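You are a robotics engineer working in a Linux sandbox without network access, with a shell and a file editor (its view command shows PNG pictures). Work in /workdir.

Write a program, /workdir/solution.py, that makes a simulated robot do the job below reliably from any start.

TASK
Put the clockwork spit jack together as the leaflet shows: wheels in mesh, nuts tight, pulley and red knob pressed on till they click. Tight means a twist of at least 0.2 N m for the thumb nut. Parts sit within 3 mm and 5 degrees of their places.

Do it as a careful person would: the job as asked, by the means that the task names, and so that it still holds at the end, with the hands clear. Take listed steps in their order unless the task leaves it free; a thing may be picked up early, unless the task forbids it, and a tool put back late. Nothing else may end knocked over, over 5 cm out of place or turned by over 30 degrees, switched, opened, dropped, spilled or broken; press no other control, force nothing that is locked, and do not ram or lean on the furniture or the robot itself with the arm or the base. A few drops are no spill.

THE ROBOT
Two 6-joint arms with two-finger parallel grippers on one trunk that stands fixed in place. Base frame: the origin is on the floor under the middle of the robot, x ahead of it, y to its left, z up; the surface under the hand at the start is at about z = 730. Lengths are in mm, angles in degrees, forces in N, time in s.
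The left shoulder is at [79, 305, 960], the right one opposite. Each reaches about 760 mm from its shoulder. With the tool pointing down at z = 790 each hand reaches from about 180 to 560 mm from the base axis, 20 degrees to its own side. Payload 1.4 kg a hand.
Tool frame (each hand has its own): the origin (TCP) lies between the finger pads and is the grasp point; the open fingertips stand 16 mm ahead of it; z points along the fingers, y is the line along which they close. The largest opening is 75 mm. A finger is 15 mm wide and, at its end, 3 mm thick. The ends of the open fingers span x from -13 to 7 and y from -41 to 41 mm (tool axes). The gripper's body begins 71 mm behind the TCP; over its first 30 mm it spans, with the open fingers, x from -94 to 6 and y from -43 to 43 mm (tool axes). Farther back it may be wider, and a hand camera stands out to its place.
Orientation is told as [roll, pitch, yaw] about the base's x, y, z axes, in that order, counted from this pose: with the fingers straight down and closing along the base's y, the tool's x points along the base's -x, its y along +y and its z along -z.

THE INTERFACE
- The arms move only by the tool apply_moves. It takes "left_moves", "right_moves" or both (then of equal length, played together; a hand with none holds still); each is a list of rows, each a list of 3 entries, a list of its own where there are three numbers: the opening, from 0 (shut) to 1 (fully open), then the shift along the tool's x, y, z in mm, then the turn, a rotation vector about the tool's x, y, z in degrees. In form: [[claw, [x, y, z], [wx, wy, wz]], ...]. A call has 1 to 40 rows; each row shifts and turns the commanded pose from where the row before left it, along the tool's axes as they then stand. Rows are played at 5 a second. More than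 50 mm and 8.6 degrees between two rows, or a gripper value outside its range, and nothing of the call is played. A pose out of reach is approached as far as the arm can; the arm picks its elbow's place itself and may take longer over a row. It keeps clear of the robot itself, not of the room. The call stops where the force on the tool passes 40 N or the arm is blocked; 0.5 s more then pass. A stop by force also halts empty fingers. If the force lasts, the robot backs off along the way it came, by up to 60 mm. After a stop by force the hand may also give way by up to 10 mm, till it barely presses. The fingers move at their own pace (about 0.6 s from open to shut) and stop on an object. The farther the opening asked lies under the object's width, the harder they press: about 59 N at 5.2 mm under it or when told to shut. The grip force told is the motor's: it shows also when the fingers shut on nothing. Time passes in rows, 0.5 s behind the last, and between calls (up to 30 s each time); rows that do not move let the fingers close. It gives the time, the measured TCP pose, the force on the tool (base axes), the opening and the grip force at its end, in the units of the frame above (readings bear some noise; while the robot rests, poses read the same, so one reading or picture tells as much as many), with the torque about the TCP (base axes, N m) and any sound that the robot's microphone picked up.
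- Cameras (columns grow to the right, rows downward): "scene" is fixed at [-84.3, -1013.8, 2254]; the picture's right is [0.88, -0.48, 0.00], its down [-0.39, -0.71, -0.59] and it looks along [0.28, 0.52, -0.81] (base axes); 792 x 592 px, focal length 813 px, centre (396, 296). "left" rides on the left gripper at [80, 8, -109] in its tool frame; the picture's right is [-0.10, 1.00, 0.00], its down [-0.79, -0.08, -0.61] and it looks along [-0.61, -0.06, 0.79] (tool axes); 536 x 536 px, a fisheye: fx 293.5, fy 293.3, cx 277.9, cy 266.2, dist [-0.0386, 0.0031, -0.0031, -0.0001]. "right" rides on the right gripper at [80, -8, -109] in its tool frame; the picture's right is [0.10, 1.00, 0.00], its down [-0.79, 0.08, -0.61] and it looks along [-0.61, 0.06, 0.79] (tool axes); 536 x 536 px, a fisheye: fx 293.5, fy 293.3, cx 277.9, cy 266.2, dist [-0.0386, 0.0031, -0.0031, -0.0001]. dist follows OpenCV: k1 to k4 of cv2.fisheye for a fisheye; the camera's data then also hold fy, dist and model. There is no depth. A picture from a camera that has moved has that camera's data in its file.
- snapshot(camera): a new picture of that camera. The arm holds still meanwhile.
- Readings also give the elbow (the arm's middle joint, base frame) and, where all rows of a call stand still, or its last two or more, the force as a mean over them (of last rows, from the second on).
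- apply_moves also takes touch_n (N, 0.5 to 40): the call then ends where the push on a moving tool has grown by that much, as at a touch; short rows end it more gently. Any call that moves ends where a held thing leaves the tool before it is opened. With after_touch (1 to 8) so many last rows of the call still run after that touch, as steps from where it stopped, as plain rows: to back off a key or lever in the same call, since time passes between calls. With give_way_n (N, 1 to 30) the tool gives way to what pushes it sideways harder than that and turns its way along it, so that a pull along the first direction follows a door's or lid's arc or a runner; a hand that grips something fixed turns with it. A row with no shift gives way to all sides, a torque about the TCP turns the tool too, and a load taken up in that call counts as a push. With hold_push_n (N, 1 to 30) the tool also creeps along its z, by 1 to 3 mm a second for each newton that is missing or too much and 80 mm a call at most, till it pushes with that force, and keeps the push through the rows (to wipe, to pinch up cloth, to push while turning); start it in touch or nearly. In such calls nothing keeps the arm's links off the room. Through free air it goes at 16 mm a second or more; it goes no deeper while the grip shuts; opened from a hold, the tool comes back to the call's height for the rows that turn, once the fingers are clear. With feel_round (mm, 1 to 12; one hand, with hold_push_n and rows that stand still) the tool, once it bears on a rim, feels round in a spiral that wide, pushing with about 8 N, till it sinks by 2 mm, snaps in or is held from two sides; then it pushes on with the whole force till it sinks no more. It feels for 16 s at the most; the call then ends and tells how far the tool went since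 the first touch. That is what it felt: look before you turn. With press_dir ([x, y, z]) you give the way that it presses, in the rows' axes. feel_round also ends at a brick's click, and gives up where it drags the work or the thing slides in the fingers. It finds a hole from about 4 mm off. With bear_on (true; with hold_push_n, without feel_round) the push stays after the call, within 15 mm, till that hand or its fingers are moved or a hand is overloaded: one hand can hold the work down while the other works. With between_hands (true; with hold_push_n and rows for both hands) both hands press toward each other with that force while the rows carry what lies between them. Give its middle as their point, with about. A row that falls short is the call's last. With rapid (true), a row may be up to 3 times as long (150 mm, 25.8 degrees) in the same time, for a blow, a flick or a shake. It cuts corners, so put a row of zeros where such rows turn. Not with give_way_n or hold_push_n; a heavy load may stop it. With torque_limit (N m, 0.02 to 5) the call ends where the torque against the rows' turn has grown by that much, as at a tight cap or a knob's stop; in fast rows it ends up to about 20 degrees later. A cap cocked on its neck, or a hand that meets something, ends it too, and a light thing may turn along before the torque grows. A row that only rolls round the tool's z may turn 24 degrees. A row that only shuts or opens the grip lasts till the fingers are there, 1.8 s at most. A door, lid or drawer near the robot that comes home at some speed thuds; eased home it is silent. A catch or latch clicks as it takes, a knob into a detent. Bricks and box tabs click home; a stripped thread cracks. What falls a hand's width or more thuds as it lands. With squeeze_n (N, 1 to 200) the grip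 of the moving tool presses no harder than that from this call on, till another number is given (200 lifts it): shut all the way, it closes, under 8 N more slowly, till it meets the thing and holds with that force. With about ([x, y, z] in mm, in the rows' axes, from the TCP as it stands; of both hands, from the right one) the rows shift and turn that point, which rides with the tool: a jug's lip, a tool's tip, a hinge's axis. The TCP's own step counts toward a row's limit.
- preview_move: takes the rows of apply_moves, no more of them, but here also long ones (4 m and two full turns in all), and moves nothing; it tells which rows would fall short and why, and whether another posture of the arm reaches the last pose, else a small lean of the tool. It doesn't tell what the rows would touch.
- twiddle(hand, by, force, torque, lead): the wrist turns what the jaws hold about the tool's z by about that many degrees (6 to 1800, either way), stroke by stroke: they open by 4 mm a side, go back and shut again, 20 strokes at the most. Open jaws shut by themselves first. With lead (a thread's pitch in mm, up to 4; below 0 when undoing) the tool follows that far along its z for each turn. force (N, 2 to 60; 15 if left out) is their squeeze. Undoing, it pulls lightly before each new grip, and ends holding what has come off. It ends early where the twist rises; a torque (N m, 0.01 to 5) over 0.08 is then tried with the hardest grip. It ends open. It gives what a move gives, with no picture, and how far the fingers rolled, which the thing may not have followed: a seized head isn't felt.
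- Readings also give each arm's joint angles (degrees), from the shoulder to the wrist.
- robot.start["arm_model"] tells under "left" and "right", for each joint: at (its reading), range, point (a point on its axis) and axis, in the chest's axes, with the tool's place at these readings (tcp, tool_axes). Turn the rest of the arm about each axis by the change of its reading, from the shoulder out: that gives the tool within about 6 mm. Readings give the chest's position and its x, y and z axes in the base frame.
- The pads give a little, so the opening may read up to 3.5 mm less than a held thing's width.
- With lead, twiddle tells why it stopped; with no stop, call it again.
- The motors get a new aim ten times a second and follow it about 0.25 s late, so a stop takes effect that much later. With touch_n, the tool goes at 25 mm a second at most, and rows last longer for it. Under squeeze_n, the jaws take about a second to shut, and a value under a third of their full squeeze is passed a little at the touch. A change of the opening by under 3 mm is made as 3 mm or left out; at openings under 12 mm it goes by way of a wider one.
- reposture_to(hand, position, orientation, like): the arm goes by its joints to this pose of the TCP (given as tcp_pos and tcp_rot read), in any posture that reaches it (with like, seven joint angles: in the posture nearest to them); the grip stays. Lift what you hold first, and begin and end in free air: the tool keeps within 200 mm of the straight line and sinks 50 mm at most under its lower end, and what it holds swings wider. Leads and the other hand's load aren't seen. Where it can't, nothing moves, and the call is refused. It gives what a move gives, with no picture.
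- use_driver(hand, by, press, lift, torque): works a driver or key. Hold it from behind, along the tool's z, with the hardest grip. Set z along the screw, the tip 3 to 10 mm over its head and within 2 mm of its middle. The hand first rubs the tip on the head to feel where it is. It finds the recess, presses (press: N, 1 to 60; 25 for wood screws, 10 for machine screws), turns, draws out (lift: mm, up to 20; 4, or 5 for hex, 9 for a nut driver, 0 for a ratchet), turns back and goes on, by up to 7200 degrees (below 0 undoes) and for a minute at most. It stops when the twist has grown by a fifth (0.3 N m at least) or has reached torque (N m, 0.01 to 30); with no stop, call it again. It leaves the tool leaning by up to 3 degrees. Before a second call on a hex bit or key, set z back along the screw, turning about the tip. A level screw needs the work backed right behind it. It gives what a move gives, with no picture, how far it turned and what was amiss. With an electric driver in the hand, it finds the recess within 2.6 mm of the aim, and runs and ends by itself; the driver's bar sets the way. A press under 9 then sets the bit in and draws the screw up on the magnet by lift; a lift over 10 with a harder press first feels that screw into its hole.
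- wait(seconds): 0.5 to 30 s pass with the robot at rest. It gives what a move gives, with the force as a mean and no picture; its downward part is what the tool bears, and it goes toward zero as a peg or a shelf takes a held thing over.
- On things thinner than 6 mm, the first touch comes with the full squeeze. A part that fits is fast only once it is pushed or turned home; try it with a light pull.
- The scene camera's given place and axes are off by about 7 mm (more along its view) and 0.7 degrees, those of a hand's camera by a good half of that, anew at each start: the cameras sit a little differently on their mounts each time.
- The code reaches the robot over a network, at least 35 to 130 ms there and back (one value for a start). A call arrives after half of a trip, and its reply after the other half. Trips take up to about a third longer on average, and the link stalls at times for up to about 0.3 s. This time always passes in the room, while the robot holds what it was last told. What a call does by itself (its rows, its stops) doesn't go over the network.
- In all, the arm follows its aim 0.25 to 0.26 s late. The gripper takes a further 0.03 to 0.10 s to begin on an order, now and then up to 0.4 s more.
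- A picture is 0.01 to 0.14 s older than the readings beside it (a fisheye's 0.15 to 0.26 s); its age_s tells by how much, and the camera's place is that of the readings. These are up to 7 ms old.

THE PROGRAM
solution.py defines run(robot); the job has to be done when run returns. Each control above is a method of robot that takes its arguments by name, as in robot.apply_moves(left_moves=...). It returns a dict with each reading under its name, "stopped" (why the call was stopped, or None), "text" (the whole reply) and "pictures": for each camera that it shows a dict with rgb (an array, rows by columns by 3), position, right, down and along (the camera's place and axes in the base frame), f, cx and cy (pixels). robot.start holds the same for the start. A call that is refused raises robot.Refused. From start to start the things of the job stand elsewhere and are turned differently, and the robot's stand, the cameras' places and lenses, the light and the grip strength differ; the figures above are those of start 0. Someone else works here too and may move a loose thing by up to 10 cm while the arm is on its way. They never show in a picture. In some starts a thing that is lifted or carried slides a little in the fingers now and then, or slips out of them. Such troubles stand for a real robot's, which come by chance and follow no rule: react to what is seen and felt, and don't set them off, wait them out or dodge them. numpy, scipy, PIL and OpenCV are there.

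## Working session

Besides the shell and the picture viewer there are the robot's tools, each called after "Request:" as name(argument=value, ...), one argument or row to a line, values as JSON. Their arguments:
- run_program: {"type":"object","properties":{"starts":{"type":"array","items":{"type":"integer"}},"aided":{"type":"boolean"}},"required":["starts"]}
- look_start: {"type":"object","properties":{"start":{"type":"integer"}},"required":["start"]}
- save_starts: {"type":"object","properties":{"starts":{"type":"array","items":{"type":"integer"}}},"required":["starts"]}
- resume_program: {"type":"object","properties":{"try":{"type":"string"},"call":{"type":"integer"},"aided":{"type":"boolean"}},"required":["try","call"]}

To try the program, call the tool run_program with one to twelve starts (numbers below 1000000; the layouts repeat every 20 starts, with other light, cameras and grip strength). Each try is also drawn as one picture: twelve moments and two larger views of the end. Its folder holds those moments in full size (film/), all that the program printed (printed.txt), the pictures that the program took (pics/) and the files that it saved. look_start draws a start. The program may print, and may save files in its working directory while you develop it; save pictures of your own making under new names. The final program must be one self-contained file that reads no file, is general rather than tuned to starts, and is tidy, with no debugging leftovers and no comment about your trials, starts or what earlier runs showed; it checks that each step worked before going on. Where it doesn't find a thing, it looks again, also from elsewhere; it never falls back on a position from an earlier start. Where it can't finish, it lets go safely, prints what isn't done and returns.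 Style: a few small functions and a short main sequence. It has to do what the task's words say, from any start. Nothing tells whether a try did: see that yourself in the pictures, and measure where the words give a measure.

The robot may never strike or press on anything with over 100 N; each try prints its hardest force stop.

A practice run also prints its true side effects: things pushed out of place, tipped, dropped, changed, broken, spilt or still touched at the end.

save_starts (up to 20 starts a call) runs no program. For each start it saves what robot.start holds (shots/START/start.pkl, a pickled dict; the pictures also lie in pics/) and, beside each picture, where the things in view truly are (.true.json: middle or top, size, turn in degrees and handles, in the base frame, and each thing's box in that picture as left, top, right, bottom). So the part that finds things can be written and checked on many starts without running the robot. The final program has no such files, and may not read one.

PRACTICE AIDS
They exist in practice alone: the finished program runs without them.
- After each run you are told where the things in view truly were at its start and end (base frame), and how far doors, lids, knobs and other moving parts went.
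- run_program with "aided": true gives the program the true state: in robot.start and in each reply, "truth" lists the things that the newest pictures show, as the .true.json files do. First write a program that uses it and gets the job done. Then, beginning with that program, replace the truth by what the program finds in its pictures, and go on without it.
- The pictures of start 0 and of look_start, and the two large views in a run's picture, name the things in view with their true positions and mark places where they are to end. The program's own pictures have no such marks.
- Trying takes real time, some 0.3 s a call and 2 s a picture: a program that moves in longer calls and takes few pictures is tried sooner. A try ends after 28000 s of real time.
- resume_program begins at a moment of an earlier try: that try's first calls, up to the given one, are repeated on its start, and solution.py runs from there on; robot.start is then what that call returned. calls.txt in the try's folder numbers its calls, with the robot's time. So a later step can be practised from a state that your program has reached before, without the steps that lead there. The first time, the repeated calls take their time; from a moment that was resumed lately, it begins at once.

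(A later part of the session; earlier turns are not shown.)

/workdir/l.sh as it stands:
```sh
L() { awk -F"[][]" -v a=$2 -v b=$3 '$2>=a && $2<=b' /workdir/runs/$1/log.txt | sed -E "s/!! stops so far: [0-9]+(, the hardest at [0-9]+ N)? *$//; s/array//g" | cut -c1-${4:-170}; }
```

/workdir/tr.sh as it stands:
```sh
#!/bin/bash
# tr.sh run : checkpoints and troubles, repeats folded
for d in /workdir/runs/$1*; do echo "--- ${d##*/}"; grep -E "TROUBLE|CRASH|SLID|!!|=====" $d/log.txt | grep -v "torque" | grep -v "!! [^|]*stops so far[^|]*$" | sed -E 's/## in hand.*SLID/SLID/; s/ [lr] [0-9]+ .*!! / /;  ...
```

```bash
cd /workdir && ./tr.sh 056 | fold -w 250; . ./l.sh; L 056_start94 130 260 190 | grep -v anchor | cut -c1-200
```

```text
--- 056_start111
bring_frame[135] s0[158] s1[191] s2[216] s3[241] s4[270] s5[294] s6[318] s7[345] s8[393] s9[499] s10[629] <[640] stopped in row 4 (right hand): the held thing left the tool; the> <[641] the thumb nut has slipped out of the fingers> <[671] SLID> s11[8
10] s12[847] <[856] the fingers don't get round the pawl> <[882] SLID> s13[926] s14[1017] <[1040] snap> s15[1044] <[1054] stopped in row 4 (right hand): the held thing left the tool; th> <[1055] the bell has slipped out of the fingers> s16[1092] <[11
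15] snap> finished[1121] 
--- 056_start72
bring_frame[132] s0[189] s1[218] s2[241] s3[265] s4[292] s5[317] <[335] the pillar isn't where it was> s6[392] s7[419] s8[467] s9[565] s10[699] s11[827] s12[860] s13[887] s14[909] <[930] snap> s15[934] s16[954] <[976] snap> finished[982] 
--- 056_start78
bring_frame[135] s0[158] <[175] stopped in row 9 (left hand): the held thing left the tool; the> <[176] the spring barrel has slipped out of the fingers> s1[226] s2[251] s3[278] s4[306] s5[332] s6[358] s7[388] s8[426] s9[543] s10[684] s11[838] s12[86
1] s13[883] <[1037] the key doesn't come to lie right> s14[1103] <[1126] snap> s15[1130] <[1134] the bell isn't where it was> +s16[1180] <[1202] snap> finished[1208] 
--- 056_start83
bring_frame[134] <[146] SLID> s0[153] s1[183] s2[204] s3[226] s4[254] <[326] SLID> s5[404] s6[432] s7[460] s8[500] s9[602] s10[752] s11[979] s12[1037] s13[1071] s14[1095] <[1130] snap> s15[1134] s16[1155] <[1178] snap> finished[1184] 
--- 056_start87
bring_frame[134] s0[177] s1[207] s2[231] s3[258] s4[290] s5[319] s6[347] <[356] the fingers don't get round the pillar> s7[407] s8[456] <[468] SLID> s9[573] s10[705] s11[972] s12[998] s13[1029] s14[1053] <[1075] snap> s15[1079] s16[1098] <[1120] snap
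> finished[1126] 
--- 056_start94
bring_frame[132] <[145] the fingers don't get round the frame> <[184] stopped in row 8 (right hand): the arm was blocked; the commande> <[185] travel [225.3 16.3 -0.5 -1.9 1.7 1.1]> <[186] stopped in row 1 (right hand): the arm was blocked; the comma
nde> <[188] stopped in row 4 (right hand): the arm was blocked; the commande> <[198] the frame isn't where it was> s0[214] s1[256] s2[279] s3[303] s4[333] s5[361] s6[386] s7[416] s8[465] s9[594] s10[731] s11[893] s12[927] s13[953] s14[1047] <[1095] t
he pulley doesn't click> <[1147] snap> s15[1151] s16[1172] <[1182] SLID> <[1191] snap> finished[1197] 
[131] l 36  [556.5, 454.1, 901.7] F [1.9, 1.5, -0.4] M [-0.04, -0.01, -0.06] w 75.1 0.1 
[132] ## found bridge 888 [ 565.9 -313.6  776.2] 0
[132] ## found spring barrel 250 [535.8 192.7 769.9] 0
[132] ## found bell 237 [ 436.6 -107.8  756.4] 0
[132] ## found small wheel 106 [487.8 297.1 770.1] 0
[132] ## found large wheel 126 [590.9 296.1 777.6] 0
[132] ## found key 133 [ 416.9 -460.9  735.9] 100
[132] ## found pillar 112 [473.7 160.4 769.9] 0
[132] ## found fly 98 [495.7 466.6 758.1] 0
[132] ## way up thumb nut 0 6 [102.  41.]
[132] ## found thumb nut 110 [ 477.  -233.7  748.9] 0
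[132] ## found pillar 113 [453.3 110.  770. ] 0
[132] ## found pillar 105 [418.6 465.7 758.4] 0
[132] ## way up ratchet 0 6 [ 63.  -5. -13.  -1.]
[132] ## way up thumb nut 0 6 [107.  54.]
[132] ## found thumb nut 104 [ 436.8 -373.7  748.6] 0
[132] ## found ratchet 66 [574.2 412.3 746.8] 0
[132] ## way up thumb nut 0 6 [67. 23.]
[132] ## found thumb nut 79 [ 387.7 -230.1  737.5] 0
[132] ## way up pulley 31 6 [108.  36.]
[132] ## found pulley 72 [ 393.7 -175.3  743.3] 31
[132] ## found pawl 49 [428.8  33.6 746.9] 0
[132] ## way up red knob 0 6 [58. -1.]
[132] ## found red knob 61 [ 490.4 -426.4  749.6] 0
[132] ## ===== bring_frame clock 313.5 cpu 86 MB 331 12:46
[132] ## plan frame 0 cost 1.7 0.3 1
[134] l 40  [296.4, 477.9, 930.4] F [1.5, 1.0, 0.8] M [0.03, -0.01, 0.04] w 75.1 0.1 
[136] r 40  [581.0, -22.9, 892.3] F [-1.4, -0.4, -0.1] M [-0.01, 0.04, -0.01] w 19.7 0.0 
[137] r 8  [559.1, 58.8, 875.7] F [-3.8, -2.7, 0.7] M [0.03, -0.05, -0.03] w 19.7 0.0 
[138] ## approach frame right 1624 [ 4.   2.9  0.4  0.1  0.2 -0.2] 6 [-10.1   6.8  49.1] [-0.4  0.3 -0.9]
[138] ## way in [0. 0. 0.]
[139] r 7  [565.0, 52.8, 820.2] F [0.4, -0.2, 0.1] M [-0.06, 0.02, -0.01] w 19.7 0.1 
[140] r 2  [564.5, 58.0, 823.4] F [1.3, 0.6, -0.1] M [-0.02, -0.03, -0.02] w 19.7 0.1 
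[141] r 2  [564.1, 58.6, 823.2] F [1.5, 1.4, 0.4] M [-0.01, -0.03, 0.01] w 19.7 0.1 
[142] r 4  [561.8, 58.7, 804.9] F [0.3, 0.2, 0.8] M [-0.04, 0.0, -0.03] w 19.7 0.0 
[143] r 2  [568.1, 60.1, 817.6] F [6.6, 4.2, -0.7] M [-0.05, -0.02, 0.01] w 19.7 0.0 
[144] r 2  [561.8, 56.3, 803.4] F [-0.8, -0.2, 0.5] M [0.0, -0.03, -0.02] w 19.7 0.1 
[145] r 2  [563.1, 55.6, 802.8] F [-2.9, -3.0, 0.1] M [0.03, 0.01, 0.02] w 19.7 0.0 
[145] ## at [3.  1.6 6.1] [-0.   0.  -0.5  0.3 -0.   0. ]
[145] ## TROUBLE the fingers don't get round the frame
[146] r 1  [564.7, 57.0, 806.3] F [4.8, 2.8, 0.2] M [0.0, 0.03, -0.03] w 19.7 0.1 
[147] r 1  [562.5, 56.2, 800.6] F [3.8, 2.4, 0.2] M [0.12, -0.02, 0.03] w 31.6 0.1 
[148] r 7  [566.8, 56.1, 858.4] F [1.7, 1.9, 0.1] M [0.01, -0.02, -0.02] w 31.6 0.1 
[150] r 40  [388.0, -451.2, 936.5] F [1.7, -0.5, -0.1] M [0.02, 0.0, 0.0] w 31.6 0.1 
[151] r 9  [320.9, -475.1, 935.1] F [2.0, -0.6, 0.0] M [0.01, 0.0, 0.05] w 31.6 0.1 
[153] l 40  [536.9, 211.3, 929.1] F [-3.8, -0.8, 0.1] M [0.06, -0.04, -0.04] w 75.1 0.1 
[154] l 19  [564.8, 81.1, 919.9] F [-2.4, 0.3, 0.7] M [0.0, -0.03, -0.01] w 75.1 0.0 
[157] l 9  [566.6, 156.9, 926.8] F [-0.8, 0.5, -0.6] M [-0.02, 0.0, 0.02] w 75.1 0.1 
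[160] l 30  [504.2, 60.8, 960.5] F [2.6, 0.1, 0.3] M [0.01, 0.04, -0.01] w 75.1 0.2 
[163] l 40  [490.4, 38.8, 915.7] F [-3.0, 2.4, -0.6] M [-0.04, 0.0, -0.03] w 75.1 0.1 
[164] l 13  [487.9, -16.5, 926.0] F [-0.4, 3.9, -0.4] M [-0.07, -0.01, 0.01] w 75.1 0.1 
[165] ## find jack [0.8, 0.48, 0.38, 0.21, 0.18] [-4.5 -3.3  0.3  0.  -0.2  0.2]
[165] ## plan frame 0 cost 5.7 0.3 1
[167] l 40  [437.8, 401.9, 928.5] F [3.9, 0.3, 0.2] M [0.01, 0.0, -0.03] w 75.1 0.1 
[168] l 27  [296.4, 477.2, 930.5] F [0.4, 0.9, 0.0] M [-0.02, 0.04, -0.01] w 75.1 0.1 
[170] r 40  [578.9, -23.0, 889.9] F [-2.6, -2.0, 0.2] M [-0.03, 0.02, -0.02] w 19.7 0.1 
[171] r 8  [558.4, 57.7, 875.3] F [-5.4, -3.6, -0.5] M [-0.01, -0.06, -0.04] w 19.7 0.1 
[172] ## approach frame right 1827 [ 3.9  2.7  0.  -0.   0.2 -0.2] 6 [-10.1   6.8  49.1] [-0.4  0.3 -0.9]
[172] ## way in [0. 0. 0.]
[173] r 7  [563.6, 54.8, 819.0] F [1.8, 1.7, 0.7] M [-0.01, 0.0, -0.06] w 19.7 0.0 
[174] r 2  [565.2, 52.0, 818.3] F [-7.4, -4.1, 0.4] M [0.03, -0.04, 0.01] w 19.7 0.1 
[175] r 2  [565.5, 58.6, 820.3] F [0.2, 0.6, 1.1] M [0.0, -0.01, -0.01] w 19.7 0.1 
[176] r 2  [562.7, 59.6, 824.0] F [3.8, 2.2, -0.2] M [-0.04, 0.0, -0.02] w 19.7 0.0 
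[177] r 2  [565.3, 55.2, 823.7] F [3.6, 1.9, -0.6] M [0.01, 0.03, -0.03] w 19.7 0.1 
[178] r 4  [563.6, 53.8, 804.7] F [-1.2, 0.2, 0.4] M [0.02, 0.0, 0.0] w 19.7 0.0 
[179] r 2  [567.8, 54.2, 808.7] F [6.0, 3.9, -1.3] M [0.0, 0.01, -0.01] w 19.7 0.1 
[180] r 2  [564.6, 59.0, 816.8] F [-7.0, -5.5, 1.1] M [0.02, -0.04, 0.0] w 19.7 0.0 
[181] r 2  [563.8, 59.0, 805.2] F [-0.2, -0.8, 0.1] M [-0.03, 0.0, 0.0] w 19.7 0.1 
[181] ## at [-0.1  0.   3.7] [ 0.1  0.2 -0.4  0.5  0.  -0.2]
[182] r 1 {'squeeze_n': 60} [562.8, 60.0, 804.9] F [-2.6, -1.1, 0.9] M [0.0, -0.25, 0.05] w 5.7 54.1 
[182] ## next False 0.3 0
[182] ## next False 0.3 0
[184] r 37  [547.0, 58.6, 810.3] F [-6.8, -2.3, -7.6] M [0.09, -0.37, 0.04] w 5.7 53.6 !! stopped in row 8 (right hand): the arm was blocked; the commanded pose is now the measured one
[185] ## TROUBLE travel [225.3  16.3  -0.5  -1.9   1.7   1.1]
[186] r 1  [551.4, 62.6, 806.5] F [1.2, 1.2, -4.0] M [0.03, 0.29, 0.01] w 5.7 53.9 !! stopped in row 1 (right hand): the arm was blocked; the commanded pose is now the measured one
[188] r 4  [543.8, 55.3, 809.1] F [-5.3, -1.7, -8.0] M [-0.27, -0.31, 0.03] w 5.1 54.8 !! stopped in row 4 (right hand): the arm was blocked; the commanded pose is now the measured one
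[190] r 36  [320.2, 37.7, 807.3] F [-0.2, 0.3, -11.4] M [0.11, -0.1, -0.02] w 5.7 54.2 
[191] ## in hand (0.25, 917, ([-3. , -0.7, -0.6,  1.3, -1.6,  1.5])) (0.27, 1722, ([-7.5,  0.3, 17.3, -0.8, -9.9,  0.7])) 
[192] r 3  [323.0, 38.0, 799.2] F [-2.6, -1.7, -8.8] M [-0.12, -0.01, -0.02] w 5.7 54.4 
[193] r 9  [323.7, 40.5, 795.0] F [-1.4, -1.2, -2.3] M [-0.32, -0.05, -0.02] w 5.7 53.9 
[194] r 5  [327.9, 41.1, 795.6] F [-4.0, -4.5, -7.6] M [0.11, -0.27, -0.03] w 5.7 54.3 
[194] ## down [10.   6.1  9.9  0.2 -0.7 -0.1] [-4.  -4.5 -7.6]
[195] r 2  [324.2, 41.3, 793.4] F [-0.2, 2.1, -4.8] M [-0.07, -0.34, -0.04] w 5.7 53.9 
[196] r 1  [323.9, 41.6, 793.4] F [-0.1, -0.7, 0.4] M [0.04, -0.02, 0.0] w 16.7 0.0 
[197] r 12  [324.1, 37.0, 860.6] F [-0.9, -0.4, -1.5] M [-0.01, -0.03, 0.0] w 16.7 0.1 
[198] ## jack 0.27 [-4.2  0.9  1.4  0.1 -0.2 -3.3]
[198] ## TROUBLE the frame isn't where it was
[200] r 34  [321.8, -475.1, 935.1] F [0.1, 0.4, 0.3] M [-0.01, 0.0, -0.03] w 16.7 0.1 
[202] l 40  [416.7, 137.3, 923.9] F [-2.3, 0.1, -1.5] M [-0.04, -0.06, -0.03] w 75.1 0.1 
[203] l 17  [392.6, 17.1, 912.1] F [-1.6, 0.9, -0.9] M [0.01, -0.05, -0.02] w 75.1 0.1 
[206] l 40  [328.7, 53.1, 952.6] F [2.3, -3.0, 1.0] M [0.0, 0.03, 0.05] w 75.1 0.0 
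[207] l 4  [330.5, 52.3, 953.9] F [2.4, -0.6, 0.9] M [0.0, 0.01, 0.02] w 75.1 0.1 
[210] l 24  [270.4, -1.4, 946.8] F [-0.1, 0.9, -0.2] M [-0.04, -0.03, -0.03] w 75.1 0.2 
[213] l 27  [307.1, -41.3, 926.0] F [-1.8, 2.2, -1.3] M [0.0, -0.03, -0.06] w 75.1 0.0 
[214] ## find jack [0.72, 0.3, 0.43, 0.51, 0.13] [-8.3 -4.   0.2 -0.1  0.1 -5.5]
[214] ## ===== s0 clock 543.8 cpu 102 MB 433 12:49
[214] ## plan spring barrel 0 cost 1.1 0.8 1
[216] l 35  [537.2, 207.8, 820.3] F [0.8, -0.5, 0.7] M [0.01, 0.03, 0.0] w 30.2 0.0 
[217] ## approach spring barrel left 300 [-1.1 -0.4 -0.3 -0.   0.   0. ] 16 [-1.3  0.  46.3] [ 0.2  0.  -1. ]
[217] ## way in [0. 0. 0.]
[218] l 3  [536.3, 201.5, 801.3] F [0.5, 0.4, 1.2] M [0.02, 0.05, -0.01] w 30.2 0.0 
[219] l 4  [537.2, 204.4, 788.3] F [0.3, -0.9, 0.8] M [0.04, 0.02, 0.02] w 30.2 0.1 
[219] ## at [0.2 0.9 0.6] [ 0.1 -0.  -0.2  0.1 -0.1  0. ]
[220] l 1 {'squeeze_n': 60} [536.8, 205.1, 786.4] F [1.7, -1.4, 2.4] M [0.07, 0.08, -0.04] w 15.4 53.8 
[221] l 4  [537.3, 204.7, 805.6] F [0.0, 0.0, -3.3] M [-0.01, -0.02, 0.0] w 15.4 54.2 
[222] ## in hand (0.53, 328, ([ 0.3, -0.1,  0. ,  0. ,  0.4, -0.1])) (0.53, 328, ([ 0.3, -0.1,  0. , -0. ,  0.4, -0.1])) 
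[222] ## next True 0.8 0
[222] ## next True 0.8 0
[224] l 40  [321.4, 59.0, 883.4] F [1.8, -2.0, -1.9] M [0.0, 0.07, 0.02] w 15.1 54.4 
[225] l 3  [321.3, 58.9, 883.3] F [1.9, -1.0, -2.8] M [0.03, 0.02, 0.06] w 15.1 54.2 
[226] ## in hand (0.4, 278, ([-0.2, -0. ,  0.4, -0.1,  0.1,  0. ])) (0.42, 283, ([-0.2, -0.1,  1. ,  0. ,  0.6,  0.1])) 
[226] ## jack 0.74 [ 1.8  0.   1.5  0.1 -0.2  0.1]
[227] l 3  [325.9, 63.6, 873.4] F [-0.5, -0.2, -1.7] M [0.02, 0.05, 0.01] w 15.1 53.8 
[228] l 5  [324.3, 62.6, 870.0] F [2.1, -0.3, 6.4] M [0.03, 0.06, 0.06] w 15.1 54.0 
[228] ## tap [0. 0.] 0.0 [ 0.2  2.1 -0.3] [ 2.1 -0.3  6.4] 0.01
[229] l 2  [321.9, 61.1, 872.8] F [0.0, 0.3, -3.4] M [-0.05, 0.0, 0.0] w 15.1 54.3 
[230] l 2  [326.7, 61.0, 875.0] F [1.5, -2.0, -1.7] M [0.03, 0.0, -0.04] w 15.1 54.0 
[231] l 2  [325.6, 61.6, 873.5] F [0.6, -1.0, -2.1] M [0.05, -0.01, 0.0] w 15.1 54.2 
[232] l 4  [323.8, 61.5, 865.2] F [0.3, -0.2, -0.8] M [-0.02, 0.02, 0.0] w 15.1 53.7 
[233] l 3  [324.0, 61.0, 859.2] F [0.5, 0.5, -2.1] M [0.04, 0.04, -0.01] w 15.1 54.5 
[233] ## tap [ 0.  -0.5] -0.3 [ -0.3   0.1 -11.1] [ 0.5  0.5 -2.1] 39655.31
[234] l 5  [324.2, 60.8, 845.6] F [-0.2, 0.1, -1.1] M [-0.01, 0.05, 0.04] w 15.1 54.3 
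[234] ## slide 0 [0. 0.] 58 [-0.2  0.1 56.8] [0.3 0.3 0.2] [-0.2  0.1 -1.1]
[235] l 4  [323.6, 60.8, 833.3] F [0.5, -0.2, -1.2] M [-0.05, 0.05, 0.02] w 15.1 54.0 
[235] ## slide 0 [0. 0.] 46 [-0.4  0.4 44.5] [0.2 0.3 0.1] [ 0.5 -0.2 -1.2]
[236] l 4  [323.4, 60.7, 821.3] F [0.9, -0.3, -1.4] M [0.04, 0.05, -0.02] w 15.1 54.3 
[236] ## slide 0 [0. 0.] 34 [-0.5  0.4 32.5] [0.2 0.2 0.1] [ 0.9 -0.3 -1.4]
[237] l 4  [323.4, 60.4, 809.9] F [1.3, -0.1, -1.7] M [0.0, 0.04, 0.02] w 15.1 54.2 
[237] ## slide 0 [0. 0.] 22 [-0.5  0.2 21.1] [0.3 0.3 0.1] [ 1.3 -0.1 -1.7]
[238] l 4  [323.2, 60.2, 797.8] F [-0.1, 0.5, -1.7] M [0.01, 0.01, 0.01] w 15.1 54.2 
[238] ## slide 0 [0. 0.] 10 [-0.7  0.   9. ] [0.3 0.3 0. ] [-0.1  0.5 -1.7]
[239] l 5  [323.5, 60.5, 787.6] F [-1.2, 1.1, 3.4] M [0.11, 0.09, -0.01] w 15.1 54.0 
[239] ## slide 0 [0. 0.] -4 [-0.4  0.  -1.2] [0.2 0.1 0. ] [-1.2  1.1  3.4]
[239] ## end [-0.4  0.  -1.2  0.2  0.1  0. ]
[240] l 1  [324.1, 61.0, 788.1] F [-0.7, -0.9, 0.5] M [0.03, 0.04, 0.0] w 15.1 53.6 
[241] l 1  [324.2, 61.2, 788.0] F [-0.6, -0.4, 0.8] M [0.04, -0.01, 0.01] w 30.2 0.1 
[242] l 6  [324.8, 61.5, 821.5] F [-0.4, 0.2, -0.9] M [-0.02, 0.0, 0.01] w 30.2 0.1 
[243] ## jack 0.71 [-1.   0.2 -0.5  0.  -0.  -0. ]
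[243] ## height spring barrel 1 [(0.28, -0.1), (0.16, 0.8), (0.19, 5.5), (0.13, 8.2), (0.11, 12.2)] [ 0.2 -0.3 -0.1 -0.2 -0.   0.3]
[245] l 40  [364.6, 96.3, 871.5] F [-2.0, 0.6, -0.6] M [0.01, -0.08, -0.04] w 74.8 0.0 
[246] l 10  [370.8, 102.5, 827.7] F [0.0, 0.6, 1.1] M [0.0, 0.0, -0.02] w 74.8 0.1 
[249] l 40  [337.3, 49.5, 853.5] F [0.1, 0.7, 0.3] M [0.03, -0.01, 0.03] w 74.8 0.1 
[252] l 24  [318.9, 29.9, 849.6] F [1.2, 0.6, 1.0] M [0.02, 0.02, -0.05] w 74.8 0.1 
[255] l 32  [355.1, 57.4, 849.4] F [0.1, -0.2, 0.4] M [0.06, 0.06, -0.05] w 74.8 0.0 
[256] ## jack 0.69 [-0.8 -1.  -0.3 -0.1  0.  -0.2]
[256] ## jack 0.71 [-2.2  0.7 -1.3 -0.   0.  -0.3]
[256] ## jack 0.69 [-1.   0.  -1.9  0.1  0.   0. ]
[256] ## jack 0.74 [-1.9 -0.8 -0.5  0.  -0.1 -0.1]
[256] ## height spring barrel 4 [(0.44, 0.6), (0.43, 0.6), (0.23, 3.1), (0.24, 6.8), (0.15, 10.5)] [-0.2 -0.1  0.6 -0.2 -0.1  0.1]
[256] ## ===== s1 clock 631.5 cpu 105 MB 467 12:50
[256] ## plan large wheel 0 cost 1.2 0.9 1
[258] l 40  [588.5, 312.0, 837.2] F [1.8, -0.4, 0.6] M [0.0, 0.04, 0.08] w 30.0 0.1 
[259] l 1  [588.5, 312.0, 837.0] F [-0.4, -0.7, 0.7] M [0.02, 0.03, 0.02] w 30.0 0.1 
[260] ## approach large wheel left 204 [-1.6 -0.3 -0.2  0.   0.   0. ] 15.6 [-1.6  0.  52.4] [ 0.3  0.  -0.9]
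[260] ## way in [0. 0. 0.]
```

```bash
cd /workdir && cat src/70_handle.py
```

```text
# ---------------------------------------------------------------- picking up and putting down

IN_HAND = np.array([2.0, 0.5, 1.0, 0.7, 1.5, 1.0])    # doubts on a held part's pose, in the tool's axes
SLID = np.array([3.0, 0.5, 3.0, 0.7, 6.0, 1.0])


def between_pads(held, grasp):
    """A part's pose in the tool's axes once the pads have squared it."""
    held = pose(R=swing(held[:3, :3] @ grasp.T[:3, 1], np.array([0, 1.0, 0]))) @ held
    return pose([0, -carry(held, grasp.T[:3, 3])[1], 0]) @ held


def in_hand(arm, view):
    """Measures how a part lies in the fingers, where it may have slid; gives the share of its edges that show."""
    kind, view, middle = arm.thing.kind, copy(view), carry(arm.held, arm.thing.shape.middle)
    tool = pose(R=swing(unit(middle - arm.camera()[:3, 3]), -UP))    # as if the camera looked straight down at it
    view.T = tool @ arm.camera()
    clue = Evidence(view, carry(tool, middle), (), cell_for(kind))
    slides = np.array(list(product(range(-8, 9, 2), range(-8, 25, 2), range(-36, 37, 3))))
    poses = np.array([tool @ pose([x, 0, z], turn([0, 1, 0], tilt)) @ arm.held for x, z, tilt in slides])
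    odds, tried = clue.support(kind, poses)[:, SHIFT, SHIFT] * (1 - np.linalg.norm(slides / [60, 100, 150], axis=1)), []
    for guess, spread, usual in [(tool @ arm.held, IN_HAND, 1.35), *[(T, SLID, 1) for T in poses[np.argsort(-odds)[:9:3]]]]:
        T, share, _ = fit(kind.shape, guess, [view], trust_about(guess, tool, spread))
        usual /= 1 + (angle_between(T[:3, 2], (tool @ arm.held)[:3, 2]) / 45) ** 2
        tried.append((usual * share, share, clue.support(kind, T[None])[0, SHIFT, SHIFT], inverse(tool) @ T))
    best = max((entry for entry in tried if entry[2] >= tried[0][2]), key=lambda entry: entry[0])
    say('in hand', *[(round(e[1], 2), round(e[2]), gap(e[3], arm.held)) for e in (tried[0], max(tried[1:], key=lambda e: e[0]))], 'SLID' * (best is not tried[0]))
    snap(view, carry(tool, middle), kind.shape.radius + 20, [(kind.shape, tool @ best[3])], f'hand {best[1]:.2f}')
    arm.held = best[3]
    return best[1]


def approach(bench, arm, thing, grasp):
    """Brings the open hand over a part and makes sure of its pose."""
    tool = arm.wish = thing.T @ grasp.T
    rise = max(25, thing.top + 8 - carry(tool, fingers(0).corners)[:, 2].min())
    bench.go(arm, eased(arm, raised(tool, rise)), bench.relief().opening_at(tool, grasp.width))
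    view = arm.look()
    if thing.seat:    # on its peg it goes with the jack, which shows better
        follow_jack(bench, view)
        return
    merit, T = confirm(bench, thing, [view])
    say('approach', thing.kind.name, arm.side, round(merit), T is not None and gap(T, thing.T), grasp.width, grasp.T[:3, 3], grasp.T[:3, 2])
    snap(view, thing.middle, thing.shape.radius + 25, [(thing.shape, thing.T if T is None else T)], f'pick {merit:.0f}')
    if merit < LIKELY / 2 or thing.kind.apart(T, thing.T)[0] > max(6, thing.shape.radius / 10) + 2 * len(arm.shunned):
        thing.sure = False
        raise Stuck(f"the {thing.kind.name} isn't where it was")
    thing.T = T


def lift(bench, arm):
    """Raises a held part till it hangs clear, unless the jack comes up with it."""
    start = arm.tool()
    arm.move(eased(arm, raised(start, bench.relief().rise(arm.thing.shape, arm.part))), 6)
    if -arm.force[2] > arm.thing.kind.weight + 8:
        arm.move(start, 3)
        raise Stuck(f"the {arm.thing.kind.name} is caught fast")


def pick(bench, arm, thing, grasp):
    """Takes a part up and sees how it lies in the fingers."""
    approach(bench, arm, thing, grasp)
    tool, thing.sure = eased(arm, thing.T @ grasp.T, drawn=0), False
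    if thing is bench.frame or footing(bench.frame.T, thing.middle) > 0:
        thing.origin = thing.T
    beside = eased(arm, bench.relief().way_in(tool, arm.width), drawn=0)
    say('way in', (beside - tool)[:3, 3])
    arm.move(raised(beside, 14), 8)
    hindered = np.linalg.norm(arm.settle(raised(beside, 12), 1.5)) > 8 or arm.move(beside, 4)
    if hindered or np.linalg.norm(arm.settle(tool, 1.5, tries=3)) > 5:
        say('at', (tool - arm.tool())[:3, 3], arm.bias)
        raise Stuck(f"the fingers don't get round the {thing.kind.name}")
    say('at', (tool - arm.tool())[:3, 3], arm.bias)
    arm.grip(0, squeeze_n=60)
    if abs(arm.width + 1.5 - grasp.width) > 3.5 or arm.width < 1.2:
        raise Stuck(f"the fingers missed the {thing.kind.name}")
    bench.things.remove(thing)
    arm.thing, arm.held, arm.gripped = thing, between_pads(inverse(arm.tool()) @ thing.T, grasp), arm.width
    thing.seat, thing.clicked = None, False
    if thing is not bench.frame:    # which is too heavy to be held still at arm's length
        lift(bench, arm)
        if (in_hand(arm, arm.look()) < 0.2 or abs(carry(arm.held, grasp.T[:3, 3])[0]) > 6) and len(arm.shunned) < 3:
            raise Stuck(f"the {thing.kind.name} may sit badly in the fingers")


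def steer(arm, goal, offset, step=3.0):
    """Moves a held part toward an offset from a pose; gives the offset that it gets to."""
    arm.move(pose(offset) @ goal @ inverse(arm.held), step)
    return (arm.part - goal)[:3, 3]


def withdraw(bench, arm, rise):
    """Opens the fingers, draws them out from under whatever overhangs them, and lifts the hand."""
    arm.grip(bench.relief().opening_at(arm.tool(), arm.width + 1.5))
    if arm.tool()[2, 2] > -0.8 and bench.relief().hand_room(arm.tool()[None], arm.width)[0] < -3:
        arm.move(eased(arm, pose(-12 * unit(arm.tool()[:3, 2] * [1, 1, 0])) @ arm.tool()), 3)
        arm.move(eased(arm, arm.tool() @ pose([0, 0, -20])), 6)
    arm.move(eased(arm, raised(arm.tool(), rise)), 6)


def let_go(bench, arm, T):
    """Eases off and leaves a part, which is taken to be at this pose."""
    thing, arm.thing = arm.thing, None
    arm.relax()
    thing.T = T
    bench.things.append(thing)
    withdraw(bench, arm, max(25, thing.top + 6 - carry(arm.tool(), fingers(0).corners)[:, 2].min()))


def put_down(bench, arm, end):
    """Sets a held part down on the table or the mat."""
    bench.go(arm, raised(end, 20) @ inverse(arm.held))
    in_hand(arm, arm.look())
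    end = arm.thing.kind.nearest(end, arm.part)
    steer(arm, end, 8 * UP, 5)
    at = steer(arm, end, -3 * UP, 2)
    if at[2] < -1.5 or arm.force[2] < 1:
        at = steer(arm, end, [*at[:2], at[2] - 4], 2)
    say('down', gap(arm.part, end), arm.force)
    arm.thing.sure = upright(end, 2)
    let_go(bench, arm, pose([*at[:2], 0]) @ end)


def fetch(bench, choose, goal):
    """Takes up a part, if need be by way of other places, so that it can be put at the goal; gives the arm that holds it."""
    for _ in range(5):
        thing = choose()
        if not thing.sure:
            inspect(bench, thing)
        arm, grasp, stops = plan(bench, thing, goal)
        pick(bench, arm, thing, grasp)
        stop, end = next_stop(bench, arm, stops)
        if stop is goal:
            return arm
        put_down(bench, arm, end)
    raise Stuck(f"the {thing.kind.name} doesn't come to lie right")


def give_up(bench, arm):
    """Notes where a part may have got to that has slipped or can't be put down; over its peg it may well have dropped home."""
    thing, taken = arm.thing, [other.seat for other in bench.seated]
    under = [seat for seat in SEATS if seat.kind is thing.kind and seat not in taken
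             and np.linalg.norm((seat_pose(bench.frame.T, seat) - arm.part)[:2, 3]) < 8]
    if arm.width > 1.2 and not under:    # for want of a better place it is lowered till it touches
        with suppress(Stuck):
            arm.move(eased(arm, raised(arm.tool(), TABLE_TOP - carry(arm.part, thing.shape.corners)[:, 2].min())), 5, touch_n=6)
    if under or thing is bench.frame:
        thing.T, thing.seat = (left_on(bench, under[0], arm.part), under[0]) if under else (level(arm.part, MAT_TOP), None)
        bench.things.append(thing)
    else:
        bench.lost[thing.kind] = arm.tool()[:3, 3]


def unload(bench, arm):
    """Leaves a hand empty and in free air; what it holds goes to a free spot, or back where it came from."""
    thing, arm.push = arm.thing, 0.0
    if arm.holding:
        with suppress(Stuck):
            in_hand(arm, arm.look())
            lift(bench, arm)
            thing.T = arm.part
            homes = [Stop(thing.origin @ thing.kind.twins, REGRASP, 25, False)] if thing.origin is not None else []
            put_down(bench, arm, next_stop(bench, arm, [*rests(bench, thing, free_spots(bench, thing), True), *homes])[1])
    if arm.thing:
        give_up(bench, arm)
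    if thing:
        thing.sure, arm.thing = False, None
    if arm.claw == 0 or bench.relief().hand_room(arm.tool()[None], arm.width)[0] < 8:
        arm.relax()
        withdraw(bench, arm, 40)


def recover(bench):
    """After a mishap: empties the hands, shuns the pose that failed, and makes sure of the frame and of what was lost."""
    for arm in bench.arms:
        arm.shunned, arm.wish = arm.shunned + [arm.wish] * (arm.wish is not None), None
        unload(bench, arm)
        arm.wish = None
    if not bench.frame.sure:
        find_jack(bench)
    find_missing(bench, list(bench.lost))
```

```bash
cd /workdir && cat src/40_arm.py src/60_bench.py
```

```text
# ---------------------------------------------------------------- the arms

JOINTS = [0, 1, 3, 4, 5, 6]
FRICTION = np.array([0.32, 0.42, 0.45, 0.37, 0.35, 0.36])   # degrees that a joint trails its command
REACH_FRICTION = np.array([0, 0.0013, 0, 0, 0, 0])          # and more for each millimetre that the hand reaches out
PLAY = np.array([0.2, 0.05, 0.0, 0.0, 0.06, 0.03])          # degrees that a link trails its motor
SAG = np.array([0.0, 0.055, 0.06, 0.35, 0.45, 0.0])         # degrees that a joint gives to each N m
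STIFFNESS = np.radians([80, 80, 80, 10, 10, 10])            # N m for each degree that a joint is off its command
STRETCH = 22    # degrees that the elbow stays bent
TRUNK = nudged(np.eye(4), np.array([0, 0, 0, 0, -0.66, 0]), 960 * UP)    # the trunk leans back a little, which no reading tells


class Stuck(Exception):
    """A step that cannot be done as things stand."""


class Arm:
    """One arm, steered by true poses: fault holds its joint offsets and its camera's place on the mount."""

    def __init__(self, robot, side):
        self.robot, self.side = robot, side
        model, chest = robot.start["arm_model"][side], robot.start["chest position"]
        self.zero, self.limits = np.array(model["at"])[JOINTS], np.array(model["range"])[JOINTS]
        self.pivots, self.axes = carry(TRUNK, np.add(model["point"], chest))[JOINTS], unit(model["axis"] @ TRUNK[:3, :3].T)[JOINTS]
        self.tip = TRUNK @ pose(np.add(model["tcp"], chest), Rotation.from_matrix(np.transpose(model["tool_axes"])).as_matrix())
        self.base = self.pivots[0]
        self.fault, self.slack, self.q, self.claw = np.zeros(12), np.zeros(6), self.zero, 1.0
        self.thing, self.held = None, None    # what the hand has taken, and its pose in the tool's axes
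        self.gripped, self.push = 0.0, 0.0    # how wide that was, and how hard it is to be pushed down
        self.wish, self.shunned = None, []    # wish is the tool's pose that a step is after; those that failed are shunned
        self.note(robot.start)
        self.slack, self.lead, self.bias, self.aim = np.zeros(6), np.zeros(6), np.zeros(6), self.q
        self.lens = inverse(self.chain(self.q)[0]) @ TRUNK @ View(robot.start["pictures"][side]).T
        self.mount_seen, self.white = None, None    # what the fingers tell of the camera's place, and the mat's tints in its pictures

    @property
    def joints(self):
        return self.q + self.slack

    @property
    def part(self):
        """The pose of what the hand holds."""
        return self.tool() @ self.held

    @property
    def holding(self):
        """Whether the fingers still have their part, and haven't shut on nothing or on a peg."""
        return self.thing is not None and self.width > 0.62 * self.gripped

    @property
    def load(self):
        return self.thing and (self.thing.shape, self.held)

    def chain(self, q):
        """The tool's pose at these joint angles, with each joint's axis and a point on it."""
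        R, shift, axes, pivots = np.eye(3), np.zeros(3), np.zeros((6, 3)), np.zeros((6, 3))
        for i, angle in enumerate(np.radians(q - self.zero)):
            axes[i], pivots[i] = R @ self.axes[i], R @ self.pivots[i] + shift
            R = R @ cv2.Rodrigues(self.axes[i] * angle)[0]
            shift = pivots[i] - R @ self.pivots[i]
        return pose(shift, R) @ self.tip, axes, pivots

    def rates(self, q, point=None):
        """The tool's pose, and how a point riding with it shifts and turns for a degree of each joint."""
        T, axes, pivots = self.chain(q)
        return T, np.vstack([np.radians(np.cross(axes, (T[:3, 3] if point is None else point) - pivots)).T, axes.T])

    def bend(self, q):
        """How much farther the joints truly stand than they read."""
        T, axes, pivots = self.chain(q)
        middles = np.vstack([pivots[:1], (pivots[1:-1] + pivots[2:]) / 2, [carry(T, [-40, 0, -90])]])
        weights = np.triu(np.tile([0, 1.4, 1.0, 0.45, 0.4, 0.7], (6, 1))) * 9.81e-3
        arms = weights @ middles - weights.sum(1)[:, None] * pivots
        return self.fault[:6] + SAG * (axes[:, 1] * arms[:, 0] - axes[:, 0] * arms[:, 1])

    def tool(self, q=None):
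        """The tool's true pose, now or at other readings."""
        q = self.joints if q is None else q
        return self.chain(q + self.bend(q))[0]

    def camera(self):
        """The camera's true pose in the tool's axes."""
        return nudged(self.lens, self.fault[6:])

    def joints_for(self, poses):
        """The joint angles at which the chain ends in each of the poses."""
        (e1, n, _, _, e5, e6), (p1, p2, p3, p4, p5, p6) = self.axes, self.pivots
        wrist, M = p6 + e6 * ((p5 - p6) @ e6), poses @ inverse(self.tip)
        goal = M[:, :3, :3] @ wrist + M[:, :3, 3]
        yaw = angle_about(e1, wrist - p1, goal - p1)
        goal, ahead, aside = (swivel(e1, -yaw, v) for v in (goal - p1, M[:, :3, :3] @ e6, M[:, :3, :3] @ e5))
        pitch = angle_about(n, e5, np.cross(n, ahead) * np.sign(np.cross(n, e6) @ e5))
        lean = angle_about(e5, e6, swivel(n, -pitch, ahead))
        roll = angle_about(e6, e5, swivel(e5, -lean, swivel(n, -pitch, aside)))
        upper, fore, span = (v - (v @ n)[..., None] * n for v in (p3 - p2, p4 - p3, goal + p1 - p2 - swivel(n, pitch, wrist - p4)))
        cosine = ((span ** 2).sum(1) - upper @ upper - fore @ fore) / (2 * np.linalg.norm(upper) * np.linalg.norm(fore))
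        elbow = np.degrees(np.arccos(np.clip(cosine, -1, 1))) * np.sign(angle_about(n, upper, fore)) - angle_about(n, upper, fore)
        shoulder = angle_about(n, upper + swivel(n, elbow, fore), span)
        return wrap(self.zero + np.c_[yaw, shoulder, elbow, pitch - shoulder - elbow, lean, roll])

    def ease(self, poses):
        """By how many degrees the joints keep off their limits at each of these true poses; the wrist bends less on a stretched arm."""
        true = self.joints_for(poses)
        read = true - self.fault[:6] - SAG * [0, 5, 3, 1, 0, 0]
        return np.c_[np.minimum(true, read) - self.limits[:, 0] - [0, 0, STRETCH, 0, 0, 0], self.limits[:, 1] - np.maximum(true, read),
                     64 + 0.45 * true[:, 2] - true[:, 3]].min(1)

    def solve(self, T):
        """The readings at which the tool truly stands at T."""
        if self.ease(T[None])[0] < -2:
            raise Stuck("a pose is out of reach")
        q = self.joints_for(T[None])[0]
        here, J = self.rates(q)
        q = q + np.linalg.solve(J.T @ J + 0.01 * np.eye(6), J.T @ gap(T, here))
        return q - self.bend(q)

    def note(self, reply):
        """Takes in the readings of a reply."""
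        if self.thing:
            self.thing.clicked |= "snap" in reply["text"] or "click" in reply["text"]
        read = TRUNK @ pose(reply[self.side + "_tcp_pos"],
                            Rotation.from_euler("xyz", reply[self.side + "_tcp_rot"], degrees=True).as_matrix() @ FINGERS_DOWN)
        rough = np.array(reply[self.side + "_joint angles"])[JOINTS]
        here, J = self.rates(rough)
        self.shift_to(rough + np.linalg.solve(J.T @ J + np.eye(6), J.T @ gap(read, here)))
        self.width = reply[self.side + "_gripper_width"]
        self.force, self.torque = (np.array(reply[self.side + name]) for name in ("_wrist_force", "_torque"))

    def shift_to(self, q):
        self.slack = np.clip(self.slack - (q - self.q), -PLAY, PLAY)
        self.q = q

    def anchor(self):
        """Gives the command anew as a whole pose, since rows are steps from the last one and any stop of either arm shifts that."""
        T = inverse(TRUNK) @ self.chain(self.aim)[0]
        orientation = Rotation.from_matrix(T[:3, :3] @ FINGERS_DOWN).as_euler("xyz", degrees=True)
        with suppress(self.robot.Refused):
            self.note(self.robot.reposture_to(hand=self.side, position=T[:3, 3].tolist(), orientation=orientation.tolist(),
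                                              like=np.insert(self.q, 2, 0).tolist()))

    def play(self, aims, claw=None, **options):
        """Commands these joint angles one after the other; gives why the arm stopped, if it did."""
        self.claw = self.claw if claw is None else claw
        rows, last = [], self.chain(self.aim)[0]
        for T in (self.chain(q)[0] for q in aims):
            step = gap(T, last)
            count = int(max(np.linalg.norm(step[:3]) / 48, np.linalg.norm(step[3:]) / 8.2)) + 1
            for _ in range(count):
                rows.append([self.claw, *((step.reshape(2, 3) / count) @ last[:3, :3]).tolist()])
                last = nudged(last, step / count)
        self.aim = aims[-1]
        for first in range(0, len(rows), 40):
            reply = self.robot.apply_moves(**{self.side + "_moves": rows[first:first + 40]}, **options)
            self.note(reply)
            if reply["stopped"] or "out of reach" in reply["text"]:
                self.aim, self.lead = self.q + self.effort(self.q) * self.holding, np.zeros(6)
                self.anchor()
                break
        if self.thing and not self.holding:
            raise Stuck(f"the {self.thing.kind.name} has slipped out of the fingers")
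        return reply["stopped"]

    def effort(self, q):
        """How far the command has to lie beyond the joints for the hand to bear its load and push it down."""
        if not self.thing:
            return 0
        T, axes, pivots = self.chain(q)
        middle, foot = carry(T @ self.held, [self.thing.shape.middle, np.zeros(3)])
        return np.cross(axes, self.thing.kind.weight * (middle - pivots) - self.push * (foot - pivots))[:, 2] / 1000 / STIFFNESS

    def follow(self, path, claw=None, free=False, **options):
        """Leads the links along a path of joint angles, each command ahead by the joint's friction; in free air it learns from the miss."""
        here, lead, aims = self.joints, self.lead, []
        friction = FRICTION + PLAY + REACH_FRICTION * np.linalg.norm(self.chain(path[-1])[0][:2, 3] - self.base[:2])
        for q in path:
            way = np.clip((q - here) / 0.08, -1, 1)
            lead = lead * (1 - np.abs(way)) + way * friction
            aims.append(q + lead + self.bias + self.effort(q))
            here = q
        self.lead, stopped = lead, self.play(aims, claw, **options)
        if free and not stopped and np.linalg.norm(gap(self.tool(), self.tool(here))[:3]) < 15:
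            self.bias = np.clip(self.bias + 0.4 * (here - self.joints), -1.5, 1.5)
        return stopped

    def line(self, T, step=30.0, start=None):
        """Joint angles along the straight way to T."""
        here = self.tool() if start is None else start
        way = gap(T, here)
        count = int(max(np.linalg.norm(way[:3]), 5 * np.linalg.norm(way[3:])) / step) + 1
        return [self.solve(nudged(here, way * k / count)) for k in range(1, count + 1)]

    def move(self, T, step, **options):
        return self.follow(self.line(T, step), **options)

    def settle(self, T, within=0.5, about=np.zeros(3), tries=4):
        """Repeats the command till a point of the tool rests near its place; gives what is still missing."""
        for k in range(tries + 1):
            miss = carry(T, about) - carry(self.tool(), about)
            if k == tries or np.linalg.norm(miss * [1, 1, 0.5]) < within:
                return miss
            if self.follow([self.solve(T)] * 2, free=True):
                raise Stuck("the hand has met something")

    def relax(self):
        """Stops pushing on whatever the hand touches."""
        self.push, self.lead = 0.0, np.zeros(6)
        self.follow([self.joints])

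    def grip(self, opening, **options):
        """Sets the fingers' opening (mm) with the arm at rest."""
        self.play([self.aim], float(np.clip(opening / 75, 0, 1)), **options)

    def look(self):
        return self.own(View(self.robot.snapshot(camera=self.side)["pictures"][self.side]), self.joints, self.width)

    def own(self, view, q, width):
        """Places a view that this arm took at the given readings."""
        view.arm, view.q, view.width, view.T = self, q, width, self.tool(q) @ self.camera()
        view.masks = [(shape, inverse(self.camera())) for shape in (PALM, fingers(round(width), 0.7))]
        return view
# ---------------------------------------------------------------- what stands where, and ways round it

STRIDE = np.array([0.22, 0.22, 0.2, 0.16, 0.14, 0.13])    # rows for each degree of a joint
SAFE_HEIGHT = 822    # over any loose part
GAPS = np.array([14, 10, 7])    # by how much the fingers may open wider than a part


class Thing:
    def __init__(self, shape, T, kind=None):
        self.shape, self.T, self.kind, self.seat, self.sure = shape, T, kind, None, False
        self.clicked, self.origin = False, None    # origin is where it last lay off the jack

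    @property
    def middle(self):
        return carry(self.T, self.shape.middle)

    @property
    def bottom(self):
        return carry(self.T, self.shape.corners)[:, 2].min()

    @property
    def top(self):
        return carry(self.T, self.shape.corners)[:, 2].max()

    @property
    def body(self):
        return self.shape, self.T


class Relief:
    """The height of whatever stands on each square millimetre of the table, also as if all things were fatter."""
    FAT, LOW, SIZE = np.array([0, 1, 2, 3, 5, 8, 12, 20], np.float32), np.array([150, -800]), np.array([750, 1600])

    def __init__(self, things):
        top = np.full(self.SIZE, TABLE_TOP, np.float32)
        for thing in things:
            points = carry(thing.T, thing.shape.skin(1.0 if thing.shape.radius < 200 else 2.0))
            np.maximum.at(top.reshape(-1), self.cells(points), points[:, 2])
        top, self.tops = cv2.morphologyEx(top, cv2.MORPH_CLOSE, np.ones((5, 5))), []
        for grown in range(int(self.FAT[-1]) + 1):
            self.tops += [top.reshape(-1)] * (grown in self.FAT)
            top = cv2.dilate(top, cv2.getStructuringElement(cv2.MORPH_RECT if grown % 5 in (1, 3) else cv2.MORPH_CROSS, (3, 3)))

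    def cells(self, points):
        i, j = (np.clip(points[..., k] - (self.LOW[k] - 0.5), 0, self.SIZE[k] - 1).astype(np.int32) for k in (0, 1))
        return i * self.SIZE[1] + j

    def room(self, poses, points):
        """How far the points keep off everything, at each of the poses."""
        rooms = []
        for part in np.array_split(poses.astype(np.float32), len(poses) // 200 + 1):
            placed = carry_all(part, points.astype(np.float32))
            cells = self.cells(placed)
            rooms.append(np.max([np.minimum((placed[..., 2] - top[cells]).min(1), fat) for top, fat in zip(self.tops, self.FAT)], 0))
        return np.concatenate(rooms)

    def hand_room(self, poses, opening, load=None):
        """The same for a hand with its load, which is a shape and its pose in the tool's axes."""
        tips, rest = hand_points(round(opening))
        if load:
            tips = np.vstack([tips, carry(load[1], load[0].skin(4.0))])
        return np.minimum(self.room(poses, tips), self.room(poses, rest) - 5)

    def opening_at(self, tool, width):
        """How wide to open the fingers round a part so as to leave them most room."""
        return max(np.minimum(width + GAPS, 75), key=lambda opening: self.hand_room(tool[None], opening)[0] + opening / 8)

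    def way_in(self, tool, opening):
        """The pose beside a grasp at which the open fingers come down with most room."""
        along = unit(tool[:3, 1] * [1, 1, 0])
        offsets = np.array([a * np.cross(UP, along) + b * along for a, b in product((0, -4, 4), (0, -2, 2))])
        rooms = self.hand_room(np.array([pose(offset + 4 * UP) @ tool for offset in offsets]), opening)
        return pose(offsets[np.argmax(np.minimum(rooms, 5) - np.linalg.norm(offsets, axis=1) / 3)]) @ tool

    def rise(self, shape, T):
        """How far a thing at this pose has to go up to hang clear of everything."""
        points = carry(T, shape.skin(2.0))
        return max(20, (self.tops[2][self.cells(points)] - points[:, 2]).max() + 8)


@cache
def hand_points(opening):
    """Close-set points on the fingers' ends, and wide-set ones on the rest of the hand."""
    backs = [np.linspace([-26, side * (opening / 2 + 4), -12.6], [-92, side * (opening / 2 + 12), -62], 10) for side in (1, -1)]
    fine, coarse = fingers(opening).skin(3.5), np.vstack([fingers(opening).skin(9.0), WRIST.skin(16.0), *backs])
    return fine[fine[:, 2] > -14], coarse[(coarse[:, 2] < -14) & (coarse[:, 2] > -200)]


def footing(T, point):
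    """How far a point lies outside the frame's plate, with the frame at T."""
    return np.linalg.norm(np.maximum(np.abs(carry(inverse(T), point)[:2]) - FRAME.corners.max(0)[:2], 0))


def eased(arm, T, drawn=1):
    """T, or where the arm can't reach it the nearest pose that leans outward and, unless told not to, is drawn in."""
    outward = unit((T[:3, 3] - arm.base) * [1, 1, 0])
    tries = np.array([nudged(T, np.r_[-k * drawn * outward, np.cross(outward, UP) * k / 2]) for k in range(0, 80, 4)])
    return tries[np.argmax(arm.ease(tries) > 1)]


class Bench:
    """The robot's picture of the table."""

    def __init__(self, robot):
        self.arms = [Arm(robot, "left"), Arm(robot, "right")]
        self.mat, self.frame = Thing(MAT_SHAPE, pose([490, 0, MAT_TOP])), Thing(FRAME, None, frame)
        self.things, self.known = [Thing(UNSEEN, pose())], (None, None)
        self.lost, self.in_vain = {}, 0    # where a part of each kind went missing, and how many searches have failed

    @property
    def seated(self):
        return [thing for thing in self.things if thing.seat]

    @property
    def loose(self):
        return [thing for thing in self.things if not thing.seat and thing is not self.frame]

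    @property
    def missing(self):
        """The kinds of which not all parts have been found."""
        needed, found = [seat.kind for seat in SEATS], [thing.kind for thing in self.things]
        return [kind for kind in dict.fromkeys(needed) if found.count(kind) < needed.count(kind)]

    def bodies_near(self, point, without=None, reach=110):
        return [t.body for t in self.things if t is not without and np.linalg.norm(t.middle - point) < reach + t.shape.radius]

    def floors(self, point):
        """The heights of what a part may rest on there."""
        if footing(self.frame.T, point) == 0:
            relief, around = self.relief(), point + list(product(range(-12, 13, 4), range(-12, 13, 4), [0]))
            tops, counts = np.unique(np.round(relief.tops[0][relief.cells(around)] / 5) * 5, return_counts=True)
            return list(tops[np.argsort(-counts)[:4]])
        outside = (np.abs(carry(inverse(self.mat.T), point)[:2]) - MAT_SHAPE.corners.max(0)[:2]).max()
        return [MAT_TOP] * int(outside < 20) + [TABLE_TOP] * int(outside > -30)

    def jack(self, without=None):
        """The frame and what sits on it, as one shape."""
        return Shape(*[thing.shape.placed(inverse(self.frame.T) @ thing.T) for thing in [self.frame, *self.seated] if thing is not without])

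    def move_jack(self, T):
        shift = T @ inverse(self.frame.T)
        for thing in [self.frame, *self.seated]:
            thing.T = shift @ thing.T

    def relief(self, without=None):
        things = [self.mat, Thing(LEAFLET, self.mat.T), Thing(PLATFORM, pose())] + [t for t in self.things if t is not without]
        mark = b"".join(t.T.tobytes() for t in things)
        if self.known[0] != mark:
            self.known = mark, Relief(things)
        return self.known[1]

    def route(self, arm, goal, opening):
        """A free path of joint angles to the goal: straight if it is near, else over the top."""
        relief, ends = self.relief(), np.array([arm.tool(), goal])
        outline = np.vstack([fingers(75).corners, *([carry(arm.held, arm.thing.shape.corners)] if arm.thing else [])])
        safe, tight = SAFE_HEIGHT * (np.linalg.norm(gap(*ends)[:2]) > 50), relief.hand_room(ends, opening, arm.load) - 1.0
        perch, best = pose(arm.base + [330, 0, 40], leaning(0, 25)), (-np.inf, None)
        stride = STRIDE * (1 + (arm.thing.kind.weight / 12 if arm.thing else 0))
        for between, height in product(([], [perch]), (safe, 840, 870, 900, 930, 970)):
            try:
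                over = [eased(arm, raised(T, max(0, height - carry(T, outline)[:, 2].min()))) for T in ends]
                stops = [arm.joints, *arm.line(over[0], start=ends[0])][:1 if over[0][2, 3] < ends[0, 2, 3] + 1 else None]
                stops += [arm.solve(T) for T in between + over[1:]]
                stops += arm.line(goal, start=over[1]) if over[1][2, 3] > goal[2, 3] + 1 else []
            except Stuck:
                continue
            path = [q for a, b in zip(stops, stops[1:]) for q in np.linspace(a, b, int(np.abs(b - a) @ stride) + 2)[1:]]
            poses = np.array([arm.tool(q) for a, b in zip(stops[:1] + path, path) for q in ((2 * a + b) / 3, (a + 2 * b) / 3, b)])
            aside = np.linalg.norm((poses[:, None] - ends)[:, :, :2] * [40, 40, 40, 1], axis=(2, 3))
            room = relief.hand_room(poses, opening, arm.load)
            spare = (room - np.minimum((tight + 0.3 * aside).min(1), 14)).min()    # only near its ends may the way be as tight as they are
            if spare >= 0:
                return path
            if room.min() >= min(*tight, 2):
                best = max(best, (spare, path), key=lambda pair: pair[0])
        say('route', tight, round(best[0], 1))
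        if best[1] is None:
            raise Stuck("there is no free way for the hand")
        return best[1]

    def travel(self, arm, goal, opening=None):
        arm.bias = 0.3 * arm.bias
        arm.anchor()
        for rise in 0, 30, 60:
            if rise:
                say('TROUBLE travel', gap(arm.tool(), goal))
                arm.relax()
                arm.move(eased(arm, raised(arm.tool(), rise)), 10)
            path = self.route(arm, goal, max(arm.width, opening or 0))
            if arm.thing is self.frame:    # in one call, since a stretched arm that pauses under this load counts as blocked
                path = path[::-(len(path) // 33 + 1)][::-1]
            arm.follow(path + path[-1:] * 3, None if opening is None else opening / 75, free=True)
            if np.linalg.norm(gap(arm.tool(), goal) * [1, 1, 1, 3, 3, 3]) < 25:
                return
        raise Stuck("the arm doesn't get to its place")

    def park(self, arm):
        """Takes a hand out of the other's way, if it isn't there."""
        side = np.sign(arm.base[1])
        goal = pose([300, side * 470, 930], leaning(side * 20, 10))
        if np.linalg.norm(gap(arm.tool(), goal)) > 30:
            self.travel(arm, goal)

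    def go(self, arm, goal, opening=None):
        """Takes a hand to the goal through free air."""
        self.park(self.arms[arm is self.arms[0]])
        self.travel(arm, goal, opening)

    def look_at(self, arm, target, offset, roll=0):
        """A list with a picture of the target, taken as near as can be to the place that lies off it by offset; empty if there is none."""
        inward, poses, costs = unit((arm.base - target) * [1, 1, 0]), [], []
        for pull, rise, twist, aside in product(range(0, 161, 40), (0, 40, 80), range(-120, 121, 30), (5, 20, 35)):
            eye = target + offset + pull * inward + rise * UP
            R = leaning(heading(-inward) + twist, 0)
            R = swing(R @ turn([0, 1, 0], aside - 36)[:, 2], unit(target - eye)) @ R
            poses.append(pose(eye - R @ arm.lens[:3, 3], R))
            costs.append(pull + 1.5 * rise + abs(aside - 20) + abs(twist - roll) / 3)
        poses, ease = np.array(poses), arm.ease(np.array(poses))
        order = [k for k in np.argsort(costs + 400 / np.maximum(ease, 1)) if ease[k] > 6][:60]
        for T in poses[order][self.relief().hand_room(poses[order], 75) > 11][:5] if order else []:
            with suppress(Stuck):
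                self.go(arm, T, opening=75)
                return [arm.look()]
        return []
```

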